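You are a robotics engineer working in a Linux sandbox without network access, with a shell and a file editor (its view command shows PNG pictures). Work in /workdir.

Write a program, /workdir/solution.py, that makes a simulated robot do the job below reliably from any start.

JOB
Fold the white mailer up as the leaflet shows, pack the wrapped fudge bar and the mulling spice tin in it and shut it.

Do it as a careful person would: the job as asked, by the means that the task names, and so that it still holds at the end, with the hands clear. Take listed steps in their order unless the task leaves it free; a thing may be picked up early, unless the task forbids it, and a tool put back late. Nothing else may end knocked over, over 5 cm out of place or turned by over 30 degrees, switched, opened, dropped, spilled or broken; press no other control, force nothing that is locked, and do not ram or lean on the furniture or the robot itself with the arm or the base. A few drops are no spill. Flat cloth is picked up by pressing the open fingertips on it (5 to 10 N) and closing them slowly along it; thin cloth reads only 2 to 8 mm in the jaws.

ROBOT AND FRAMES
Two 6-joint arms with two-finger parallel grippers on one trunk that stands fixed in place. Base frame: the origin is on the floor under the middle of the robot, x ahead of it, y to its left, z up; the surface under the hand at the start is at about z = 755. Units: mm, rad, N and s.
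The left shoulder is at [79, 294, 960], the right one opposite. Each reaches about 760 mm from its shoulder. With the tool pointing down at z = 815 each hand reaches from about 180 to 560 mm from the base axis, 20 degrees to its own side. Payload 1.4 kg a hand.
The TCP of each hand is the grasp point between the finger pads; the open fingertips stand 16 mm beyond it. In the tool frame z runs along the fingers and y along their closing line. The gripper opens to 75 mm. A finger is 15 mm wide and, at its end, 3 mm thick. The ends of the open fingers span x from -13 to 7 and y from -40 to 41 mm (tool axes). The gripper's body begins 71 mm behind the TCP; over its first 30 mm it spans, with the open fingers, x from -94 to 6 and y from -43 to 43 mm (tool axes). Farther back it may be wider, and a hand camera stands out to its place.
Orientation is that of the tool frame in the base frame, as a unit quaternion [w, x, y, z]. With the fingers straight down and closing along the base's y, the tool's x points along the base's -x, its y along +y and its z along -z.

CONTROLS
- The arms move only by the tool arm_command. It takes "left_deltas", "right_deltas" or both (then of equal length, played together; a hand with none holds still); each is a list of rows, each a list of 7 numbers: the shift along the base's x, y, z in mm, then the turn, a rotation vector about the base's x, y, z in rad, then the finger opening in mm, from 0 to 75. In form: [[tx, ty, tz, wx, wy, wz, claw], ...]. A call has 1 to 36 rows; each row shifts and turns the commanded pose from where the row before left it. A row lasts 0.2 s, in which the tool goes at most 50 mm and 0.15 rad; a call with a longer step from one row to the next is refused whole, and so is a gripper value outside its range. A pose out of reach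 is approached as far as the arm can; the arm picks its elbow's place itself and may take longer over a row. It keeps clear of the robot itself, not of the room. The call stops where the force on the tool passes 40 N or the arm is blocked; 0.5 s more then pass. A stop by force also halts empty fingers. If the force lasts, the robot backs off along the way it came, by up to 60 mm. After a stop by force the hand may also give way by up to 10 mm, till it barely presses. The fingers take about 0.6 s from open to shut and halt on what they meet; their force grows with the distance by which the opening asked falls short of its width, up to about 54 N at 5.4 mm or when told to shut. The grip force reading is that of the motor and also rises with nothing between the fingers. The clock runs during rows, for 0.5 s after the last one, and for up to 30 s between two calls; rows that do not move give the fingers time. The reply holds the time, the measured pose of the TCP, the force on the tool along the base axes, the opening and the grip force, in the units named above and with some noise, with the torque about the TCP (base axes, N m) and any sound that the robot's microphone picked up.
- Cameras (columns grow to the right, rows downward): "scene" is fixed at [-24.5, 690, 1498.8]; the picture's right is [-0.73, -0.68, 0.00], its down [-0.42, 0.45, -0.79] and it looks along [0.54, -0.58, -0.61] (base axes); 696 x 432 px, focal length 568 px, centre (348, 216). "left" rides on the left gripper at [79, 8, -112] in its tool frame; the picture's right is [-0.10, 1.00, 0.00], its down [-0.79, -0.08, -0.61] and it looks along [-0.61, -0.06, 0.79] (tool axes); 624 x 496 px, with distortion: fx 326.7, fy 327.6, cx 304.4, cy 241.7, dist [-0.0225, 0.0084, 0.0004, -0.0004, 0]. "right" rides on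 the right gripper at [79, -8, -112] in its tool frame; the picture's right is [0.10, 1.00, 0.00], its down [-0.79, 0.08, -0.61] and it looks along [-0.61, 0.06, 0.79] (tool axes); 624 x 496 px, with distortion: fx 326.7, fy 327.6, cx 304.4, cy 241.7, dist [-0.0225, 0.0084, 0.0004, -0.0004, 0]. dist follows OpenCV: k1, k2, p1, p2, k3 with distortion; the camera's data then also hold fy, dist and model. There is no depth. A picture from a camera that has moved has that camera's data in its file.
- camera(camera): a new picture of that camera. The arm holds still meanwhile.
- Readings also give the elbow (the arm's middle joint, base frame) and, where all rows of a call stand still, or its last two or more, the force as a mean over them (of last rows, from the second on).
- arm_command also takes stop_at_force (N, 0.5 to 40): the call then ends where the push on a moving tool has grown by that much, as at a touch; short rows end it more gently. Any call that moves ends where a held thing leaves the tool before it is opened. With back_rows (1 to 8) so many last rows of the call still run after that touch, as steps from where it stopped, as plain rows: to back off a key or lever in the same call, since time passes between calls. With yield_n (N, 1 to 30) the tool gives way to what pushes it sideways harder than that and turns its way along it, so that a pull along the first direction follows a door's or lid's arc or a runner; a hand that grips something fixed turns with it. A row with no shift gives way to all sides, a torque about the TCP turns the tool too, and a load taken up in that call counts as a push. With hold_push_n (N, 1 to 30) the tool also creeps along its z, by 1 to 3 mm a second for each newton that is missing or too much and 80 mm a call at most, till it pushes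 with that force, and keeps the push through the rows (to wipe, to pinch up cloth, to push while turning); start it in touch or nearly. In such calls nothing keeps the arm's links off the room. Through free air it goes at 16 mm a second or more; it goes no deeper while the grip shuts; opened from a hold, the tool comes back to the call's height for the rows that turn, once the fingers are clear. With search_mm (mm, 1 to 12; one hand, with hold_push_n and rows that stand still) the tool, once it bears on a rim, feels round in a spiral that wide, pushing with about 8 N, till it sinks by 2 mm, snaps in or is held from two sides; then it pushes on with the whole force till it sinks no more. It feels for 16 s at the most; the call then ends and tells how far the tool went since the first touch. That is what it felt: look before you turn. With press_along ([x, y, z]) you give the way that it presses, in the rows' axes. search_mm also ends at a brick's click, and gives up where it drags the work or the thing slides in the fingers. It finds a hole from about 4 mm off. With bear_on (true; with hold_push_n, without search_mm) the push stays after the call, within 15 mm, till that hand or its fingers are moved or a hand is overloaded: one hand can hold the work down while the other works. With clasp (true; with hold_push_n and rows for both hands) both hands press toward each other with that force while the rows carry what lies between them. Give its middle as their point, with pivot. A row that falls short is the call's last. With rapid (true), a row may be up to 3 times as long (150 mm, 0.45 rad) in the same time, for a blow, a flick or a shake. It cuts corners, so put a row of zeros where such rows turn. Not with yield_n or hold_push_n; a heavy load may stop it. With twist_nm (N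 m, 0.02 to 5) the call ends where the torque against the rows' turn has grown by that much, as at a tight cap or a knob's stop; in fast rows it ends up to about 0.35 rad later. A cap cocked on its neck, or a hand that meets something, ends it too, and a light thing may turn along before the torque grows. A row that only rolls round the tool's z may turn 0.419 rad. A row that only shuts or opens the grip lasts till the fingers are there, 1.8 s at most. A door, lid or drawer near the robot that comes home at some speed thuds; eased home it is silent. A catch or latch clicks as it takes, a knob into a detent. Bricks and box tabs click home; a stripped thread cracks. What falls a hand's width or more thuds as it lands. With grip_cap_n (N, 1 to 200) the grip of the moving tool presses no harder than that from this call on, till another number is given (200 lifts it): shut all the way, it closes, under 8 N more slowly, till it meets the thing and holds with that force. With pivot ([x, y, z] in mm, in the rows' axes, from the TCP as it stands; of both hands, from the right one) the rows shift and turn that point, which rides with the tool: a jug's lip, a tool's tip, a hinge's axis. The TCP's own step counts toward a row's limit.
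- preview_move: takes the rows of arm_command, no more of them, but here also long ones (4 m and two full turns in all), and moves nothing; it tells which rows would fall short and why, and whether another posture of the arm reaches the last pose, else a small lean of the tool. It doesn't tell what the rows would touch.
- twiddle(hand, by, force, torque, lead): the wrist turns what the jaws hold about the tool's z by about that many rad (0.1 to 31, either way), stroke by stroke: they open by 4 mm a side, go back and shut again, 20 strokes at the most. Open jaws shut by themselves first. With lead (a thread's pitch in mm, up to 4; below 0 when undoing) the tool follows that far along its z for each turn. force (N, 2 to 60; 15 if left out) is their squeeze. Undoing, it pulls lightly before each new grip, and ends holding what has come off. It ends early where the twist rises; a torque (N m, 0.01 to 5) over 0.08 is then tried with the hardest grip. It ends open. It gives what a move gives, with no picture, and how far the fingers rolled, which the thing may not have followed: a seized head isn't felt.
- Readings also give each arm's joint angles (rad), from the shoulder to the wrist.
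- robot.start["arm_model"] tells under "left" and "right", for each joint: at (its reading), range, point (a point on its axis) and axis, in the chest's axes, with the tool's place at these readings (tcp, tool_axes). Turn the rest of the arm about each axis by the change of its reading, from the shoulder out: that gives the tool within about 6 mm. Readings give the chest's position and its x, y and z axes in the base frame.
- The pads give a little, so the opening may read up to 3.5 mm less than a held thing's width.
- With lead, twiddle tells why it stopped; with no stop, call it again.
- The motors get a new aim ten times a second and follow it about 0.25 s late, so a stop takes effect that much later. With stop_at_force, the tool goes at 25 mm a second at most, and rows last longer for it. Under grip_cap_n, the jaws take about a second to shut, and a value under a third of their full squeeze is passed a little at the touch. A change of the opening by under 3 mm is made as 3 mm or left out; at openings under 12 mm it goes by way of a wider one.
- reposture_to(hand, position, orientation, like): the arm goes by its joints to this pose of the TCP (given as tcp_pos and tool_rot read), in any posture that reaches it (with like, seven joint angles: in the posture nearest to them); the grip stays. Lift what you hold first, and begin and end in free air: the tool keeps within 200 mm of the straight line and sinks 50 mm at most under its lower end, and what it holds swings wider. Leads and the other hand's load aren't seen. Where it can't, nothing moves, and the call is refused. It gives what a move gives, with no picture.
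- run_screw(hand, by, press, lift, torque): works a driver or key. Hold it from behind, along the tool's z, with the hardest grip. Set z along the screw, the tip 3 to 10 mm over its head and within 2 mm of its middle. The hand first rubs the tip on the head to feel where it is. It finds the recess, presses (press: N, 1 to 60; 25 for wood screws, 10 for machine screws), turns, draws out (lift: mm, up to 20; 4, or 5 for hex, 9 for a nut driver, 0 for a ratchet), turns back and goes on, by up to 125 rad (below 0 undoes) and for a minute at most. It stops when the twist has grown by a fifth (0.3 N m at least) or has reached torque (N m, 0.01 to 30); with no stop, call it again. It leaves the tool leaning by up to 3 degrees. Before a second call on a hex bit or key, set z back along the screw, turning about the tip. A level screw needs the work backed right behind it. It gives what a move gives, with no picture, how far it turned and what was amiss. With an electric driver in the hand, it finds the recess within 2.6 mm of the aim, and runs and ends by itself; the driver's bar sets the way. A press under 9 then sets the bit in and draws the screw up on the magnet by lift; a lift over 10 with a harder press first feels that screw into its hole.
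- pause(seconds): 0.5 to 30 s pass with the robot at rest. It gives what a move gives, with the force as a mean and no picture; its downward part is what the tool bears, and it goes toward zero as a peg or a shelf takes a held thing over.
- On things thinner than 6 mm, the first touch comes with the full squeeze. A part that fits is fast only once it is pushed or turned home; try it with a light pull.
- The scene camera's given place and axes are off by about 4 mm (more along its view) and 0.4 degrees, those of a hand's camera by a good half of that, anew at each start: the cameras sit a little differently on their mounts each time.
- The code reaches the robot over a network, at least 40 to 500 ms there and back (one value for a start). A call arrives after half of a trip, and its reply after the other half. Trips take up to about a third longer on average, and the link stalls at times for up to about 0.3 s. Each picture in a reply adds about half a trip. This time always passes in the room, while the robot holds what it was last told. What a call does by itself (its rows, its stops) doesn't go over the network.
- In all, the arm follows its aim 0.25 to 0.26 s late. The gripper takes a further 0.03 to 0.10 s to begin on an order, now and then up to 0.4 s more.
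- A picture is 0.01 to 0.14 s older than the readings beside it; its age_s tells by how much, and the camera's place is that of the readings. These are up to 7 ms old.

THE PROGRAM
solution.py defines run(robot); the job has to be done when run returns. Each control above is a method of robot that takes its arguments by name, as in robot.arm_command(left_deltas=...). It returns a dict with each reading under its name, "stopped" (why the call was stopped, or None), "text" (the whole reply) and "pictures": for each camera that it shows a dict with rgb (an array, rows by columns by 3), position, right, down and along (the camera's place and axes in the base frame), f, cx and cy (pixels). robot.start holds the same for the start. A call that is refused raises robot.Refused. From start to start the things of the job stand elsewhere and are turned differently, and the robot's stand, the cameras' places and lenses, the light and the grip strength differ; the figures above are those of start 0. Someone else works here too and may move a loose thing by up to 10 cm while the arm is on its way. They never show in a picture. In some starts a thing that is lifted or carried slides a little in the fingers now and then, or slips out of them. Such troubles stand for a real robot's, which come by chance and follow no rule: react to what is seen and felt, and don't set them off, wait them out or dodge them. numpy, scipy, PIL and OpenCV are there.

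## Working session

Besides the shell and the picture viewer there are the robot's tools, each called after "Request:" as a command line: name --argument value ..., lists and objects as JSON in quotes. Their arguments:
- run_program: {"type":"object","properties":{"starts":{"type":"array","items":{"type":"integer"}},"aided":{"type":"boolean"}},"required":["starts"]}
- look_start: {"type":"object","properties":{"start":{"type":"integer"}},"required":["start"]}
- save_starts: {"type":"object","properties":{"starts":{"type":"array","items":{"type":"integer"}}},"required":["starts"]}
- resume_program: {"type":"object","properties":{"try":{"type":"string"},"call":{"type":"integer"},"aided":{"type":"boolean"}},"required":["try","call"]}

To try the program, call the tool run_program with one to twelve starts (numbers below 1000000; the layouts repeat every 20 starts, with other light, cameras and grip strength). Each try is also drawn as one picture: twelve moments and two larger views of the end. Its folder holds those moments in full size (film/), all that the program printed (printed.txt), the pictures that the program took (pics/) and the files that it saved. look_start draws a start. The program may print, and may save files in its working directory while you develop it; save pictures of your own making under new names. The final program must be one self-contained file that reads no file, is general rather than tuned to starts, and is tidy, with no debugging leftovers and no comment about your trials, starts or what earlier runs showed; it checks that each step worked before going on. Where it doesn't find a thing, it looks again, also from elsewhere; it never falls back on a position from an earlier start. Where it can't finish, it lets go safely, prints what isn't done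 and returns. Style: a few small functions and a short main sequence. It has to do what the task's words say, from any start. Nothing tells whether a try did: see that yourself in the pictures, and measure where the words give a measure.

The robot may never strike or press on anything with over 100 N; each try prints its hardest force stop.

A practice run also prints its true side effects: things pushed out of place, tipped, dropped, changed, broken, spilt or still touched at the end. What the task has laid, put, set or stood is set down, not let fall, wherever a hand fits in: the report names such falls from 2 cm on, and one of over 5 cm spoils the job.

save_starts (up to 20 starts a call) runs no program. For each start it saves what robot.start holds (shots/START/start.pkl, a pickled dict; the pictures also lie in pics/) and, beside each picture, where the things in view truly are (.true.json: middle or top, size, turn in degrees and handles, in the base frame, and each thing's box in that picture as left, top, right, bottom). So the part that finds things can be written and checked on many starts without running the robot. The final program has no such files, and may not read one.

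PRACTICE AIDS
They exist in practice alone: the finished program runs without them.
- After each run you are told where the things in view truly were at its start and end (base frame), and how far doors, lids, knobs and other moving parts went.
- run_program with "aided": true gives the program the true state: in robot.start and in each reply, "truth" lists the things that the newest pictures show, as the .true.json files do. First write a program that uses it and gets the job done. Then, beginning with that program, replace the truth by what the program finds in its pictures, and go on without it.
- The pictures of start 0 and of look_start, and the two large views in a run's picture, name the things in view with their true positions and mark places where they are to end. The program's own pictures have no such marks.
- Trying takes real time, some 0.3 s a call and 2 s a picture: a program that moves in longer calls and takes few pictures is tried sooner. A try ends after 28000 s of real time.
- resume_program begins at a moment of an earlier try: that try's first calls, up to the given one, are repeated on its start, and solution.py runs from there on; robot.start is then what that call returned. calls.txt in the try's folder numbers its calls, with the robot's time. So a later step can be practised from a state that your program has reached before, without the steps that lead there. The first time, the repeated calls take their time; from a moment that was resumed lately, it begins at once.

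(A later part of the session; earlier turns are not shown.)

```bash
cd /workdir; cat src/c_steps.py
```

```text
# ---------------------------------------------------------------- holding the mailer

@contextmanager
def leaning(b, s, pose, force, grip):
    """Keep a hand pressed down on the mailer meanwhile."""
    b.go(s, At(shift(z=50) @ pose, grip=grip), shift(z=7) @ pose)
    b.go(s, pose, At(pose, down(force)), step=5)
    yield
    pose = b.aim(s)
    b.go(s, pose, shift(z=70) @ pose)
    park(b, s)


@contextmanager
def holding_front(b, s):
    """Grip the front wall, set it upright, bring the mailer to the work place by it and keep it down there."""
    def grip_at(angle):
        return panel_poses({'front': angle})['front'] @ rigid(ry(-90), (-98, s * 41, 1.5)) @ hand(s, (0, 0, 0), -90, 45)
    pose = grip_at(b.angles['front'])
    b.go(s, At(shift(-12, s * 70, 100) @ pose, grip=32), withdrawn(pose, 50), pose)
    b.grip(s, 0)
    require(b.arms[s].width > 0.7, 'the front wall is not between the fingers')
    b.mailer, b.angles['front'] = WORK_PLACE, 88
    b.go(s, grip_at(88), step=8)
    b.settle(s)
    b.go(s, At(grip_at(88), down(8)))
    yield
    pose = b.aim(s)
    b.go(s, pose, *[At(pose, grip=30)] * 4, withdrawn(pose, 50), shift(-12, s * 70, 100) @ pose)
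    park(b, s)


def short_of_leaflet(b, x, y, beyond):
    """A place for the mailer that lies only so far beyond its first one, behind which the leaflet stands."""
    return shift(min(x, b.first_place[0, 3] + beyond), y, TABLE)


def drag(b, goal, loose={}):
    """Slide the blank to a place on the table, with both hands pressed on its side flaps."""
    poses = {s: hand(s, (-15, 170, 3), -90, 22) for s in SIDES}
    for _ in range(5):
        b.move({s: [At(shift(z=60) @ pose, grip=0)] for s, pose in poses.items()}, step=45)
        b.approach(LEFT, shift(z=60) @ poses[LEFT], loose)
        way = inv(b.mailer) @ goal
        if np.linalg.norm(way[:3, 3]) < 12 and abs(yaw_of(way)) < 4:
            return
        ends = {s: blend(np.eye(4), way, 1.35) @ pose for s, pose in poses.items()}
        pushes = {s: down(6) + 2.7 * unit((ends[s] - poses[s])[:3, 3]) for s in SIDES}
        b.move({s: [shift(z=7) @ pose] for s, pose in poses.items()})
        b.move({s: [pose, At(pose, down(6)), At(pose, pushes[s]), At(ends[s], pushes[s]), At(ends[s], down(3))]
                for s, pose in poses.items()}, step=12)
        b.move({s: [end, shift(z=30) @ end] for s, end in ends.items()})
        b.mailer = goal
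    raise Stuck('the mailer does not slide')


# ---------------------------------------------------------------- front and back walls

def spring(angle, rest):
    """The torque (N mm) with which the crease of the front or back wall resists."""
    return 6 * np.clip(angle - rest, 0, 0.3 * angle + 12)


def peel(b, name, crease, out, length, behind, yaw, pitch, force):
    """Bend a flat panel up a little: one fingertip leans behind its crease, the other hooks its edge, the hand tips."""
    out, width = vec(*out, 0), length + behind
    wide = min(75, width + 9)

    def at(angle, span, grip=None, force=0, lever=1, height=0):
        R = turn(angle * np.cross(out, (0, 0, 1)))
        middle = vec(*crease, CARD + height) - behind * out + R @ out * span / 2
        return At(rigid(R, middle) @ hand(LEFT, (0, 0, 0), yaw, pitch), down(force), grip,
                  np.cross(down(force), lever * R @ out * span / 2))
    b.approach(LEFT, at(-4, wide, wide, height=40))
    b.go(LEFT, at(-4, wide, height=8))
    b.settle(LEFT)
    b.go(LEFT, at(-4, wide), at(-4, wide, force=4, lever=0), at(-4, wide, force=force, lever=0.4), step=4)
    b.go(LEFT, *[at(-4, width, length - 6, force, 0.4)] * 7, grip_cap_n=12)
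    for angles in ((4, 12, 20), (29, 38)):
        b.go(LEFT, *[at(a, width - 1 - a / 10, force=force) for a in angles])
    b.wait(4)
    b.go(LEFT, at(30, width - 6, wide, 5), at(23, wide, force=1), at(19, wide, height=8), grip_cap_n=FREE_GRIP)
    b.go(LEFT, shift(*4 * out[:2], 40) @ b.aim(LEFT))
    b.angles[name] = 16


def from_side(x, y, z):
    """The left hand laid over to its side, so that its fingers can reach in under a panel."""
    return hand(LEFT, (x, y, z), roll=-52)


def raise_lid(b):
    """Get a fingertip under the lid, by way of its left wing, and swing it up so that the back wall stays half raised."""
    def under(angle, rest=0, y=None):
        radius, R = np.interp(angle, (10, 55, 85), (112, 105, 95)), ry(-angle)
        y = y or np.interp(angle, (10, 70), (82, 72))
        force = (spring(angle, rest) + 30 * R[0, 0]) / radius * R[:, 2] + (0, -1.5 * max(0, 1 - angle / 80), 0)
        return At(from_side(*(R @ (radius, y, -2) + (54, 0, 4))), force)
    survey(b, LEFT, {'back': (0, 70)})
    if b.angles['back'] < 25:
        drag(b, short_of_leaflet(b, 312, 30, 22))
        park(b, RIGHT)
        if b.angles['left wing'] < 10:
            peel(b, 'left wing', (176, 77.3), (0, 1), 53.7, 12, 0, 20, 22)
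        b.go(LEFT, At(hand(LEFT, (170, 150, 70), 0, 10, -25), grip=0))
        with leaning(b, RIGHT, hand(RIGHT, (-10, 30, 3), -80, 35), 15, 0):
            b.approach(LEFT, from_side(170, 160, 35), {'left wing': (0, 45)})
            require(b.angles['left wing'] >= 10, 'the left wing stays flat')
            b.go(LEFT, from_side(170, 142, 9))
            b.settle(LEFT)
            b.go(LEFT, from_side(170, 130, 5), At(from_side(168, 84, 5), (0, -2, 0)), step=6)
            b.go(LEFT, *[under(a) for a in range(5, 97, 7)], step=8)
            b.wait(8)
            b.go(LEFT, *[under(a, 50, 78) for a in range(85, 40, -10)], under(33, y=100).pose, under(33, y=180).pose, step=12)
            b.go(LEFT, hand(LEFT, (60, 220, 110), -45, 15, -25))
        b.angles['back'] = 45
        survey(b, LEFT, {'back': (0, 70), 'left wing': (0, 45)})
    require(b.angles['back'] >= 25, 'the lid stays flat')


def ears_of(wall):
    """A wall's ears get bent back a little as it is folded."""
    return {part(s, wall + ' ear'): (-18, 3) for s in SIDES}


def fold_front(b):
    """Push the front wall up and far enough over that it springs back to upright."""
    def at(angle, rest, gap=0, lift=0):
        over, torque = np.interp(angle, (80, 100), (0, 1)), 0.75 * spring(angle, rest)
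        edge = np.maximum(on_panel('front', (-116, -55, 0), {'front': angle})[0] + (-1 - gap, 0, lift - 12), (-999, -999, 3))
        face, normal = on_panel('front', (-104, -55, -2), {'front': angle})
        pose = rigid(ry(np.interp(angle, (20, 100), (-25, -10))), edge + over * (face - edge)) @ hand(LEFT, (0, 0, 0), -90, 28)
        return At(pose, (1 - over) * vec(min(5, torque / 62 / np.sin(np.radians(angle))), 0, 0) + over * normal * torque / 50, 0)
    loose = {'front': (0, 100), 'back': (20, 70)}
    survey(b, LEFT, loose)
    if b.angles['front'] < 10:
        drag(b, shift(x=12) @ WORK_PLACE, {'back': (20, 70)})
        park(b, RIGHT)
        peel(b, 'front', (-54, 50), (-1, 0), 62, 6, -90, 10, 18)
        survey(b, LEFT, loose)
    rest = b.angles['front']
    require(rest >= 10, 'the front wall stays flat')
    if rest < 74:
        b.go(LEFT, at(rest, rest, 12, 60))
        with leaning(b, RIGHT, hand(RIGHT, (-10, 160, 3), -90, 38), 22, 75):
            b.go(LEFT, at(rest, rest, 12, 20))
            b.settle(LEFT)
            b.go(LEFT, at(rest, rest, 12), step=4)
            for angles in np.split(np.linspace(rest, 135, 16), 4):
                b.go(LEFT, *[at(a, rest) for a in angles], step=6)
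            b.go(LEFT, At(at(150, rest).pose, (3, 0, -12)))
            b.wait(10)
            b.go(LEFT, at(135, 85), at(120, 85), at(100, 85), at(85, 85, 5), at(75, 85, 10, 60), step=10)
            park(b, LEFT)
        b.angles.update({'front': 87, **dict.fromkeys(ears_of('front'), -8)})
        survey(b, LEFT, {**loose, **ears_of('front')})
    require(b.angles['front'] >= 74, 'the front wall does not stand')


def push_back_wall(b):
    """Push the back wall over by the lid, far enough that it springs back to upright."""
    def at(angle, rest, y=70):
        radius, torque = np.interp(angle, (90, 125), (90, 80)), 0.75 * spring(angle, rest)
        point, normal = on_panel('lid', (54 + radius, y, -2.5), {'back': angle, 'lid': torque * (1 - 61 / radius) / 5.4})
        return At(from_side(*point), torque / radius * (normal - np.interp(angle, (70, 95), (0.35, 0)) * ry(90) @ normal))
    rest = b.angles['back']
    drag(b, short_of_leaflet(b, 382, 0, 92))
    park(b, LEFT, RIGHT)
    with leaning(b, RIGHT, hand(RIGHT, (5, 178, 3), -90, 38), 22, 75):
        b.go(LEFT, At(hand(LEFT, (60, 200, 100), -45, 15, -25), grip=0), from_side(116, 172, 22), from_side(116, 78, 22))
        for angles in np.split(np.linspace(rest - 3, 132, 12), 4):
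            b.go(LEFT, *[at(a, rest) for a in angles], step=8)
            b.wait(2)
        b.go(LEFT, At(at(149, rest).pose, (-3, 0, -12)))
        b.wait(10)
        b.go(LEFT, *[at(a, 85) for a in (135, 120, 110, 100, 85, 68)], step=10)
        b.go(LEFT, at(68, 85, 190), hand(LEFT, (40, 230, 110), -45, 15, -25))
    b.angles.update({'back': 86, **dict.fromkeys(ears_of('back'), -8)})


def fold_back(b):
    """The side walls only lock if the back wall stays all but upright, so it gets a second push if it needs one."""
    loose = {'front': (55, 100), 'back': (20, 100)}
    survey(b, LEFT, loose)
    for _ in range(2):
        if b.angles['back'] < 85:
            push_back_wall(b)
            survey(b, LEFT, {**loose, **ears_of('back')}, ({}, {'back': 50}))
    require(b.angles['back'] >= 80, 'the back wall does not stand')


# ---------------------------------------------------------------- ears and side walls

WALLS = {'front': (55, 100), 'back': (55, 100)}
ENDS = {1: 'back', -1: 'front'}


def flatten_wing(b):
    """Twist the left wing, by which the lid was lifted, back out of the hand's way."""
    def at(angle, **others):
        wing = panel_poses({**b.angles, **others, 'left wing': angle})['left wing']
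        return wing @ rigid(ry(90), (172, 103.3, 1.5)) @ hand(LEFT, (0, 0, 0), -90, 40)
    pose = at(b.angles['left wing'])
    b.go(LEFT, At(withdrawn(pose, 60), grip=40), pose)
    b.grip(LEFT, 0, 20)
    b.go(LEFT, at(-14, back=88, lid=0), step=8)
    b.wait(3)
    pose = at(0, back=88, lid=0)
    b.go(LEFT, pose, *[At(pose, grip=40)] * 3, withdrawn(pose, 60), grip_cap_n=FREE_GRIP)
    b.angles['left wing'] = 0


def fold_ear(b, s, end):
    """Push an ear in with the shut fingers, far enough that it springs back to square."""
    name = part(s, ENDS[end] + ' ear')

    def at(angle, rest, gap=0):
        lever = np.interp(angle, (0, 45), (43, 34))
        point, normal = on_panel(name, (end * 80, s * (85.3 + lever), -gap), {**b.angles, name: angle})
        point += (end * np.interp(angle, (0, 60, 110, 160), (11 + 3 * end, 2, 0, -2.5)),
                  s * np.interp(angle, (0, 60, 120, 160), (0, 5, 5, 1)), 0)
        roll = np.interp(angle, (10, 60), (24, 18)) if end > 0 else -5
        pose = shift(*point) @ hand(s, (0, 0, 0), -90, np.interp(angle, (0, 60), (46, 43)), roll)
        return At(pose, normal * np.clip(1.4 * (angle - rest), 0, 25 + angle / 4) / lever)
    rest = b.angles[name]
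    pose = at(rest, rest, 9).pose
    b.go(s, At(hand(s, (0, 200, 90), -90, 35), grip=0), shift(0, s * 50, 35) @ pose, shift(0, s * 35, 5) @ pose, pose)
    b.settle(s)
    for angles in np.split(np.linspace(rest, 145 + 4 * end, 15), 3):
        b.go(s, *[at(a, rest) for a in angles], step=8)
    b.wait(8)
    b.go(s, *[at(a, 95) for a in (135, 120, 100, 80)], step=8)
    b.go(s, shift(0, s * 70, 25) @ b.aim(s))
    b.angles[name] = 89


def fold_ears(b, s):
    ears = {end: part(s, name + ' ear') for end, name in ENDS.items()}
    loose = {**WALLS, **{name: (-20, 120) for name in ears.values()}}
    survey(b, -s, WALLS)
    with holding_front(b, -s):
        survey(b, s, {**loose, part(s, 'wing'): (-5, 40)})
        if s == LEFT and b.angles['left wing'] > 10:
            flatten_wing(b)
        for end, name in ears.items():
            if b.angles[name] < 78:
                survey(b, s, WALLS)
                fold_ear(b, s, end)
        park(b, s)
    survey(b, s, loose)
    require(all(b.angles[name] >= 78 for name in ears.values()), f'the {SIDES[s]} ears do not stay in')


def right_back_wall(b, s):
    """Draw the back wall upright by its ear."""
    name = part(s, 'back ear')

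    def at(wall, ear):
        now, square = (panel_poses({'back': w, name: e})[name] for w, e in ((wall, ear), (90, 90)))
        return now @ inv(square) @ hand(s, (22, 85.3, 36), 0, 37)
    pose = at(b.angles['back'], b.angles[name])
    b.go(s, hand(s, (-30, 130, 150), -40, 30), At(withdrawn(pose, 70), grip=34), pose)
    b.grip(s, 0, 20)
    b.go(s, at((b.angles['back'] + 91) / 2, 90), At(at(91, 90), down(2)), step=6)
    b.go(s, *[At(at(91, 90), grip=34)] * 4, withdrawn(at(91, 90), 70), hand(s, (-30, 130, 150), -40, 30), grip_cap_n=FREE_GRIP)
    b.angles['back'] = 87


def side_wall(s, outer=90, top=82, inner=98):
    """The angles of a side wall's three creases; locked, unless others are given."""
    return {part(s, 'outer'): outer, part(s, 'top'): top, part(s, 'inner'): inner}


def roll_side(b, s):
    """Lift a side flap and roll it over the ears; the other hand tips the mailer to let a finger under it.
    A flap that has sprung half open is taken between the open fingers instead."""
    def at(total):
        outer = min(90, total * np.interp(total, (0, 120), (0.8, 0.75)))
        angles = side_wall(s, outer, (total - outer) / 2, (total - outer) / 2)
        lever, depth = np.interp(total, (60, 120, 180, 270), (48, 45, 42, 40)), np.interp(total, (0, 180, 240), (2.5, 2, 0))
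        (x, y, z), normal = on_panel(part(s, 'inner'), (0, s * (155.6 + lever), -depth), angles)
        grip = np.interp(total, (125, 160, 200, 235, 270), (0, 72, 72, 48, 12))
        pose = hand(s, (x, s * y, max(z, 6)), 0, np.interp(total, (10, 70), (0, 30)), np.interp(total, (20, 100, 180), (-52, -38, 0)))
        return At(pose @ shift(y=s * grip / 2), normal * np.interp(total, (0, 30, 120, 200, 270), (0, 0.8, 1.5, 2.5, 0)), grip)
    if b.angles[part(s, 'outer')] < 25:
        holder = b.aim(-s)
        b.go(s, At(hand(s, (0, 255, 70), roll=-52), grip=0), hand(s, (0, 245, 10), roll=-52))
        b.settle(s)
        b.go(-s, holder, about(vec(0, -s * 88, 0), rx(s * 9)) @ holder, step=6)
        b.go(s, hand(s, (0, 203, 8), roll=-52), at(15).pose, step=10)
        b.go(-s, holder, At(holder, down(8)), step=6)
        for totals in (range(25, 170, 10), range(170, 250, 10)):
            b.go(s, *map(at, totals), step=10)
    else:
        b.go(s, At(hand(s, (0, 160, 130), 0, 30, -40), grip=75), hand(s, (0, 140, 58), 0, 30, -40))
        b.go(s, hand(s, (0, 62, 58), 0, 30, -40), *[at(total) for total in (210, 220, 230, 240)], step=8)
    b.angles.update(side_wall(s, 51, 45, 66))


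def seat_tabs(b, s):
    """Squeeze the double wall shut while lifting it, then stroke it down till both its tabs have clicked home."""
    def at(z, y=85.3, force=0, grip=None):
        return At(hand(s, (0, y, z), 0, 30), down(force), grip)
< truncated lines 306-325 >
...> 80 and b.angles[part(s, 'top')] > 80
    survey(b, -s, WALLS)
    with holding_front(b, -s):
        survey(b, s, loose, shapes)
        if b.angles['back'] < 80 and b.angles[name] < 25:
            right_back_wall(b, s)
            survey(b, s, loose)
        if not locked():
            roll_side(b, s)
            seat_tabs(b, s)
            survey(b, s, loose, shapes)
    require(locked(), f'the {SIDES[s]} side wall does not lock')
    b.angles.update(side_wall(s))


# ---------------------------------------------------------------- packing

PLAY = {'front': (87, 90), 'lid': (-3, 4)}


def level(pose):
    return rigid(rz(yaw_of(pose)), pose[:3, 3])


def corners(item, pose):
    return apply(pose, [(i * item.size[0] / 2, j * item.size[1] / 2, 0) for i in SIDES for j in SIDES])[:, :2].T


def look_inside(b, item):
    """The item's pose in the room if it lies in the mailer, and whether it leaves room for the rest there."""
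    s = item.side
    view = b.approach(s, At(hand(s, (-20, 70, 130), -90, 15), grip=75), PLAY)
    pose = spot(view, item, b.mailer @ shift(z=CARD), 60)
    park(b, s)
    if pose is None:
        return None, False
    x, y = corners(item, inv(b.mailer) @ pose)
    return pose, x.min() > -49 and x.max() < 58 and (s * y).min() > -1 and (s * y).max() < 75


def look_on_table(b, item, x, y):
    s = item.side
    b.go(s, At(inv(b.mailer) @ hand(s, (x, y, TABLE + 180), pitch=10), grip=0), step=45)
    return spot(b.look(s), item, shift(x + 60, s * y, TABLE), 230)


def find(b, item):
    """The item's pose in the room. Look near where it was last seen first, then from the other places."""
    places = [(450, 330), (350, 330), (280, 260), (440, 440)]
    if item in b.last_seen:
        places.sort(key=lambda place: distance(shift(place[0] + 40, item.side * place[1], TABLE), b.last_seen[item]))
    for place in places:
        pose = look_on_table(b, item, *place)
        if pose is not None:
            b.last_seen[item] = pose
            return pose
    raise Stuck(f'the {item.name} is not in sight')


def cramped(pose):
    """Whether the folded mailer would be in the way of a hand's camera, in taking an item at a pose in the room."""
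    x, y, _ = apply(inv(WORK_PLACE) @ pose, (-155, 0, 0))
    return x < 110 and abs(y) < 175


def easier_way_round(b, s, pose):
    """Of the two ways to take an item at a pose in the room, the one that leaves the arm more room and play."""
    arm = b.arms[s]

    def play(pose):
        q = arm.q
        try:
            for f in np.linspace(0.2, 1, 5):
                q = arm.joints_for(blend(arm.tool(arm.q) @ TIP, pose @ GRASP, f), q)
        except Stuck:
            return -1
        return np.min([q - arm.limits[:, 0], arm.limits[:, 1] - q])
    return max(pose, pose @ rigid(rz(180)), key=lambda way: (play(way) > 0.15 and not cramped(way), play(way)))


def pick(b, item, pose):
    """Home in on the item, which was seen at a pose in the room, and grip it softly. Gives its pose in the mailer's frame."""
    s, width = item.side, item.size[1]
    pose, height = inv(b.mailer) @ easier_way_round(b, s, level(pose)), 70
    for _ in range(6):
        b.go(s, At(shift(-0.3 * height * pose[0, 0], -0.3 * height * pose[1, 0], height) @ pose @ GRASP, grip=75))
        b.settle(s)
        seen = spot(b.look(s), item, b.mailer @ pose, 50)
        require(seen is not None, f'the {item.name} is not where it was seen')
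        seen = inv(b.mailer) @ level(seen)
        seen = min(seen, seen @ rigid(rz(180)), key=lambda turned: abs(yaw_of(inv(pose) @ turned)))
        steady, pose = distance(seen, pose) < 8 and abs(yaw_of(inv(pose) @ seen)) < 8, seen
        if steady and height < 70:
            break
        height = 28 if steady else 70
    b.go(s, At(pose @ GRASP, grip=width + 16), At(pose @ GRASP, down(2)), step=6)
    b.go(s, *[At(pose @ GRASP, down(1), width + 8)] * 2)
    b.grip(s, 0, 5, rows=6)
    require(holds(b, item), f'the {item.name} is not between the fingers')
    return pose


def holds(b, item):
    return abs(b.arms[item.side].width - item.size[1]) < 5


def set_down(b, item, tips):
    """Lower the item till it rests, with the fingertips at that pose, let go of it and lift the hand."""
    s = item.side
    b.go(s, shift(z=5) @ tips, At(tips, down(2)), step=6)
    b.go(s, *[At(tips, grip=item.size[1] + 7)] * 4, grip_cap_n=FREE_GRIP)
    b.go(s, shift(z=25) @ tips, shift(z=100) @ tips @ shift(x=15), step=12)


def clear_work_place(b, item):
    """If the item lies where the mailer and the hands will need room, move it outward, just above the table."""
    s, pose = item.side, find(b, item)
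    x, y = corners(item, pose)
    if np.any((x < 490) & (s * y < 285)) or cramped(easier_way_round(b, s, pose)):
        pose = pick(b, item, pose)
        goal = shift(*b.mailer[:3, :3].T @ (0, s * 360 - (b.mailer @ pose)[1, 3], 0)) @ pose
        b.go(s, shift(z=10) @ pose @ GRASP, shift(z=10) @ goal @ GRASP, step=15)
        kept = holds(b, item)
        set_down(b, item, goal @ GRASP)
        require(kept, f'the {item.name} has slipped')
        b.last_seen[item] = b.mailer @ goal
    park(b, s)


def hold_on_item(b, item, view):
    """The fingertips' pose in the frame of the item that they carry, as the picture shows it."""
    require(holds(b, item), f'the {item.name} has slipped')
    tips = b.mailer @ b.tips(item.side)
    seen = spot(view, item, tips @ inv(GRASP), 25, vec(3, 3, 5, 2, 10, 3))
    if seen is None:
        return GRASP
    return min(inv(seen) @ tips, rigid(rz(180)) @ inv(seen) @ tips, key=lambda hold: np.linalg.norm(turn_of(hold @ inv(GRASP))))


def carry_in(b, item, pose):
    """Carry the item from its pose to its place in the mailer; if the mailer is lost from sight, put it back."""
    s, goal, origin = item.side, shift(3, item.side * 30, CARD), b.mailer @ pose
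    beside = shift(-25, s * 240, 95) @ GRASP
    b.go(s, shift(z=20) @ pose @ GRASP, shift(z=75) @ pose @ GRASP, beside, shift(x=-25, z=90) @ goal @ GRASP, step=25)
    try:
        hold = hold_on_item(b, item, b.approach(s, shift(z=75) @ goal @ GRASP, PLAY))
    except Stuck:
        if holds(b, item):
            b.go(s, beside, shift(z=75) @ inv(b.mailer) @ origin @ GRASP, step=25)
            set_down(b, item, inv(b.mailer) @ origin @ GRASP)
        raise
    b.go(s, shift(z=40) @ goal @ hold, step=10)
    b.settle(s)
    set_down(b, item, goal @ hold)
    park(b, s)


def pack(b, item):
    survey(b, item.side)
    pose, in_place = look_inside(b, item)
    if not in_place:
        carry_in(b, item, pick(b, item, find(b, item) if pose is None else pose))
        require(look_inside(b, item)[1], f'the {item.name} does not lie in its place')


# ---------------------------------------------------------------- shutting the lid

def bend_flap(b):
    """The right hand holds the lid while the left pushes the tuck flap over."""
    def at(angle, force, gap=0):
        point, normal = on_panel('flap', (267, 35, -gap), {'back': 89, 'flap': angle})
        return At(hand(LEFT, point, -90, 58), force * normal, 0)
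    rest = b.angles['flap']
    lid = panel_poses({'back': 89})['lid'] @ rigid(ry(90), (150, -62, 1.5)) @ hand(RIGHT, (0, 0, 0), -90, 72)
    b.go(RIGHT, hand(RIGHT, (20, 230, 160), -90, 55), At(withdrawn(lid, 110), grip=34), lid)
    b.grip(RIGHT, 0, rows=4)
    require(b.arms[RIGHT].width > 0.7, 'the lid is not between the fingers')
    b.go(LEFT, At(hand(LEFT, (60, 170, 230), -90, 55), grip=0), at(0, 0, 20).pose @ shift(z=-50), at(0, 0, 20), at(rest, 0, 8))
    b.settle(LEFT)
    path = [at(a, np.interp(a - rest, (0, 30, 100), (0, 2, 3.5)), 1.5) for a in np.linspace(rest, 135, 20)]
    b.steer({LEFT: (path, (1, 0, 1)), RIGHT: ([At(lid, -at.force * (1, 0, 0)) for at in path], (1, 0, 0))})
    b.wait(6)
    b.move({LEFT: [at(115, 2.5), at(95, 1), at(75, 0), at(65, 0, 5)], RIGHT: [lid] * 2}, step=8)
    b.move({LEFT: [shift(0, 130, 15) @ b.aim(LEFT)], RIGHT: [At(lid, grip=34)] * 4 + [withdrawn(lid, 110)]})
    park(b, LEFT, RIGHT)
    b.angles['flap'] = 78


def fold_flap(b):
    loose = {'lid': (-12, 20), 'flap': (-25, 100)}
    survey(b, LEFT, loose)
    if b.angles['flap'] < 62:
        bend_flap(b)
        survey(b, LEFT, loose)
    require(b.angles['flap'] >= 62, 'the tuck flap does not stay bent')


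def fold_wing(b, s):
    """Push a wing in by its edge, then pinch it flat against the lid, so that it springs back to square."""
    name = part(s, 'wing')

    def front_tip(x, y, yaw=-90, grip=50):
        return At(hand(s, (x, y, 105), yaw, 75) @ shift(y=s * grip / 2), grip=grip)

    def at(angle, rest):
        load = np.interp(angle, (60, 105), (3.5, 0)) * (rest < 90)
        (x, y, _), normal = on_panel(name, (157, s * 114.3, 0), {'back': 89.5 + load, 'lid': load, name: angle})
        force = normal * np.interp(angle - rest, (0, 30, 110, 140), (0, 1.8, 2.5, 0))
        return front_tip(x, s * y, grip=np.interp(angle, (120, 150), (66, 58)) - x)._replace(force=force)
    loose = {'lid': (-12, 20), name: (-10, 115)}
    survey(b, -s)
    with holding_front(b, -s):
        survey(b, s, loose)
        b.go(s, At(hand(s, (30, 220, 140), -90, 55), grip=50), front_tip(80, 170, -75), front_tip(80, 104, -75))
        b.settle(s)
        b.go(s, front_tip(50, 104, -75), front_tip(7, 101, -75)._replace(force=(-1.3, 0, 0)), step=5)
        for angles in np.split(np.linspace(70, 158, 10), 2):
            b.go(s, *[at(a, 0) for a in angles], step=8)
        b.wait(6)
        b.go(s, *[at(a, 93) for a in (140, 120, 100, 85)], step=8)
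        b.go(s, shift(y=s * 80) @ b.aim(s))
        park(b, s)
    b.angles[name] = 92
    survey(b, s, loose)
    require(b.angles[name] >= 85, f'the {name} does not stay in')


def astride(front, rear):
    """The left hand's pose and opening that put its fingertips on two points."""
    across = rear - front
    return hand(LEFT, (front + rear) / 2, -90, 25, np.degrees(np.arctan2(across[2], across[0]))), np.linalg.norm(across)


def push_lid(lid, force, grip, slope=0, lever=69, gap=0):
    """The rear fingertip on the back of the lid."""
    point, normal = on_panel('lid', (115 + lever, 0, -gap), {'back': 89.5, 'lid': lid})
    return At(astride(point - ry(-slope) @ (grip, 0, 0), point)[0], force * normal, grip)


def pinch_lid(lid, flap, rest, gap=0):
    """One fingertip on the lid and one on its flap, with the force that keeps both bent."""
    angles = {'back': 89.5, 'lid': lid, 'flap': flap}
    (front, on_flap), (rear, on_lid) = on_panel('flap', (251, 0, -gap), angles), on_panel('lid', (184, 0, 0), angles)
    flap_force = 3.8 * (flap - rest) / 31
    lid_force = max(0.2, (np.interp(lid, (45, 68), (80, 170)) - flap_force * (31 + 105 * np.cos(np.radians(flap)))) / 69)
    pose, grip = astride(front, rear)
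    return At(pose, lid_force * on_lid + flap_force * on_flap, grip)


def bend_lid(b):
    """Push the lid well over, so that it stays a third shut and the fingers can get astride it and its flap."""
    rest = b.angles['lid']
    start = push_lid(rest, 0, 0, lever=88, gap=10)
    b.go(LEFT, At(shift(0, 110, 70) @ start.pose, grip=0), shift(z=55) @ start.pose)
    b.settle(LEFT)
    b.go(LEFT, start, step=10)
    path = [push_lid(a, np.interp(a - rest, (0, 20, 50), (0, 1.6, 2.6)), 0, 0, 88, 1.5) for a in np.linspace(rest, 60, 12)]
    b.steer({LEFT: (path, (1, 0, 1))}, 3)
    b.wait(8)
    b.go(LEFT, push_lid(45, 1, 0, 0, 88), push_lid(30, 0, 0, 0, 88, 5), step=8)
    b.go(LEFT, shift(z=50) @ b.aim(LEFT))
    b.angles['lid'] = 33


def tuck_flap(b):
    """With the lid half down, bend the flap under and steer it in behind the front wall. Gives the fingers' opening."""
    rest, lid = b.angles['flap'], np.clip(b.angles['lid'] + 8, 47, 56)
    start = push_lid(b.angles['lid'], 0, 74, -10, 72, 4)
    b.go(LEFT, At(shift(0, 60, 70) @ start.pose, grip=74), shift(z=45) @ start.pose)
    b.settle(LEFT)
    b.go(LEFT, start, push_lid(lid, 1, 74, -9), step=6)
    path = [pinch_lid(lid, rest, rest, gap) for gap in (9, 4)]
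    path += [pinch_lid(lid, flap, rest) for flap in np.linspace(rest + 6, 116, 6)]
    path += [pinch_lid(a, 116, rest) for a in (*np.linspace(lid + 2, 68, 7), 68)]
    b.steer({LEFT: (path, (1, 0, 1.5))}, 4)
    return path[-1].grip


def shut_lid(b):
    rim = hand(RIGHT, (0, 85.5, 64), -90, 50)
    loose, shapes = {'lid': (-12, 92), 'flap': (50, 120)}, ({}, {'lid': 10, 'flap': 78})
    survey(b, LEFT, loose, shapes)
    if b.angles['lid'] <= 84:
        b.go(RIGHT, At(shift(0, -60, 50) @ rim, grip=64))
        b.approach(RIGHT, shift(0, -20, 30) @ rim)
        b.settle(RIGHT)
        with leaning(b, RIGHT, rim, 17, 64):
            survey(b, LEFT, loose)
            if b.angles['lid'] < 25:
                bend_lid(b)
                survey(b, LEFT, loose)
            require(b.angles['lid'] >= 25, 'the lid does not bend')
            grip = tuck_flap(b)
            b.go(LEFT, *[push_lid(lid, force, grip + 3.1 * k, slope) for k, (lid, force, slope) in enumerate(
                ((70, 4, 26), (72, 4, 18), (74, 4, 11), (77, 4, 5), (80, 4, 0), (85, 5, -2), (91, 8, -4)))], step=6)
            b.wait(5)
            b.go(LEFT, b.aim(LEFT), shift(z=50) @ b.aim(LEFT))
            park(b, LEFT)
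        b.angles.update(lid=90, flap=89)
        survey(b, LEFT, loose, shapes)
    require(b.angles['lid'] > 84, 'the lid does not stay shut')


# ---------------------------------------------------------------- the job

STEPS = (('find the mailer', find_mailer),
         ('find the fudge bar', partial(clear_work_place, item=FUDGE)),
         ('find the spice tin', partial(clear_work_place, item=TIN)),
         ('raise the lid', raise_lid),
         ('fold the front wall up', fold_front),
         ('fold the back wall up', fold_back),
         ('fold the left ears in', partial(fold_ears, s=LEFT)),
         ('fold the right ears in', partial(fold_ears, s=RIGHT)),
         ('lock the left side wall', partial(lock_side, s=LEFT)),
         ('lock the right side wall', partial(lock_side, s=RIGHT)),
         ('pack the fudge bar', partial(pack, item=FUDGE)),
         ('pack the spice tin', partial(pack, item=TIN)),
         ('fold the tuck flap', fold_flap),
         ('fold the left wing', partial(fold_wing, s=LEFT)),
         ('fold the right wing', partial(fold_wing, s=RIGHT)),
         ('shut the lid', shut_lid))


def attempt(b, step, tries=4):
    """Do a step, which checks its own result. After a failure let go and begin it anew."""
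    for _ in range(tries):
        try:
            step(b)
            return True
        except (Stuck, b.robot.Refused) as trouble:
            print('Trouble:', trouble)
            let_go(b)
    return False


def run(robot):
    b = Bench(robot)
    for k, (_, step) in enumerate(STEPS):
        if not attempt(b, step):
            print('Not done:', '; '.join(what for what, _ in STEPS[k:]))
            return
    print('The mailer is folded, packed and shut.')
```

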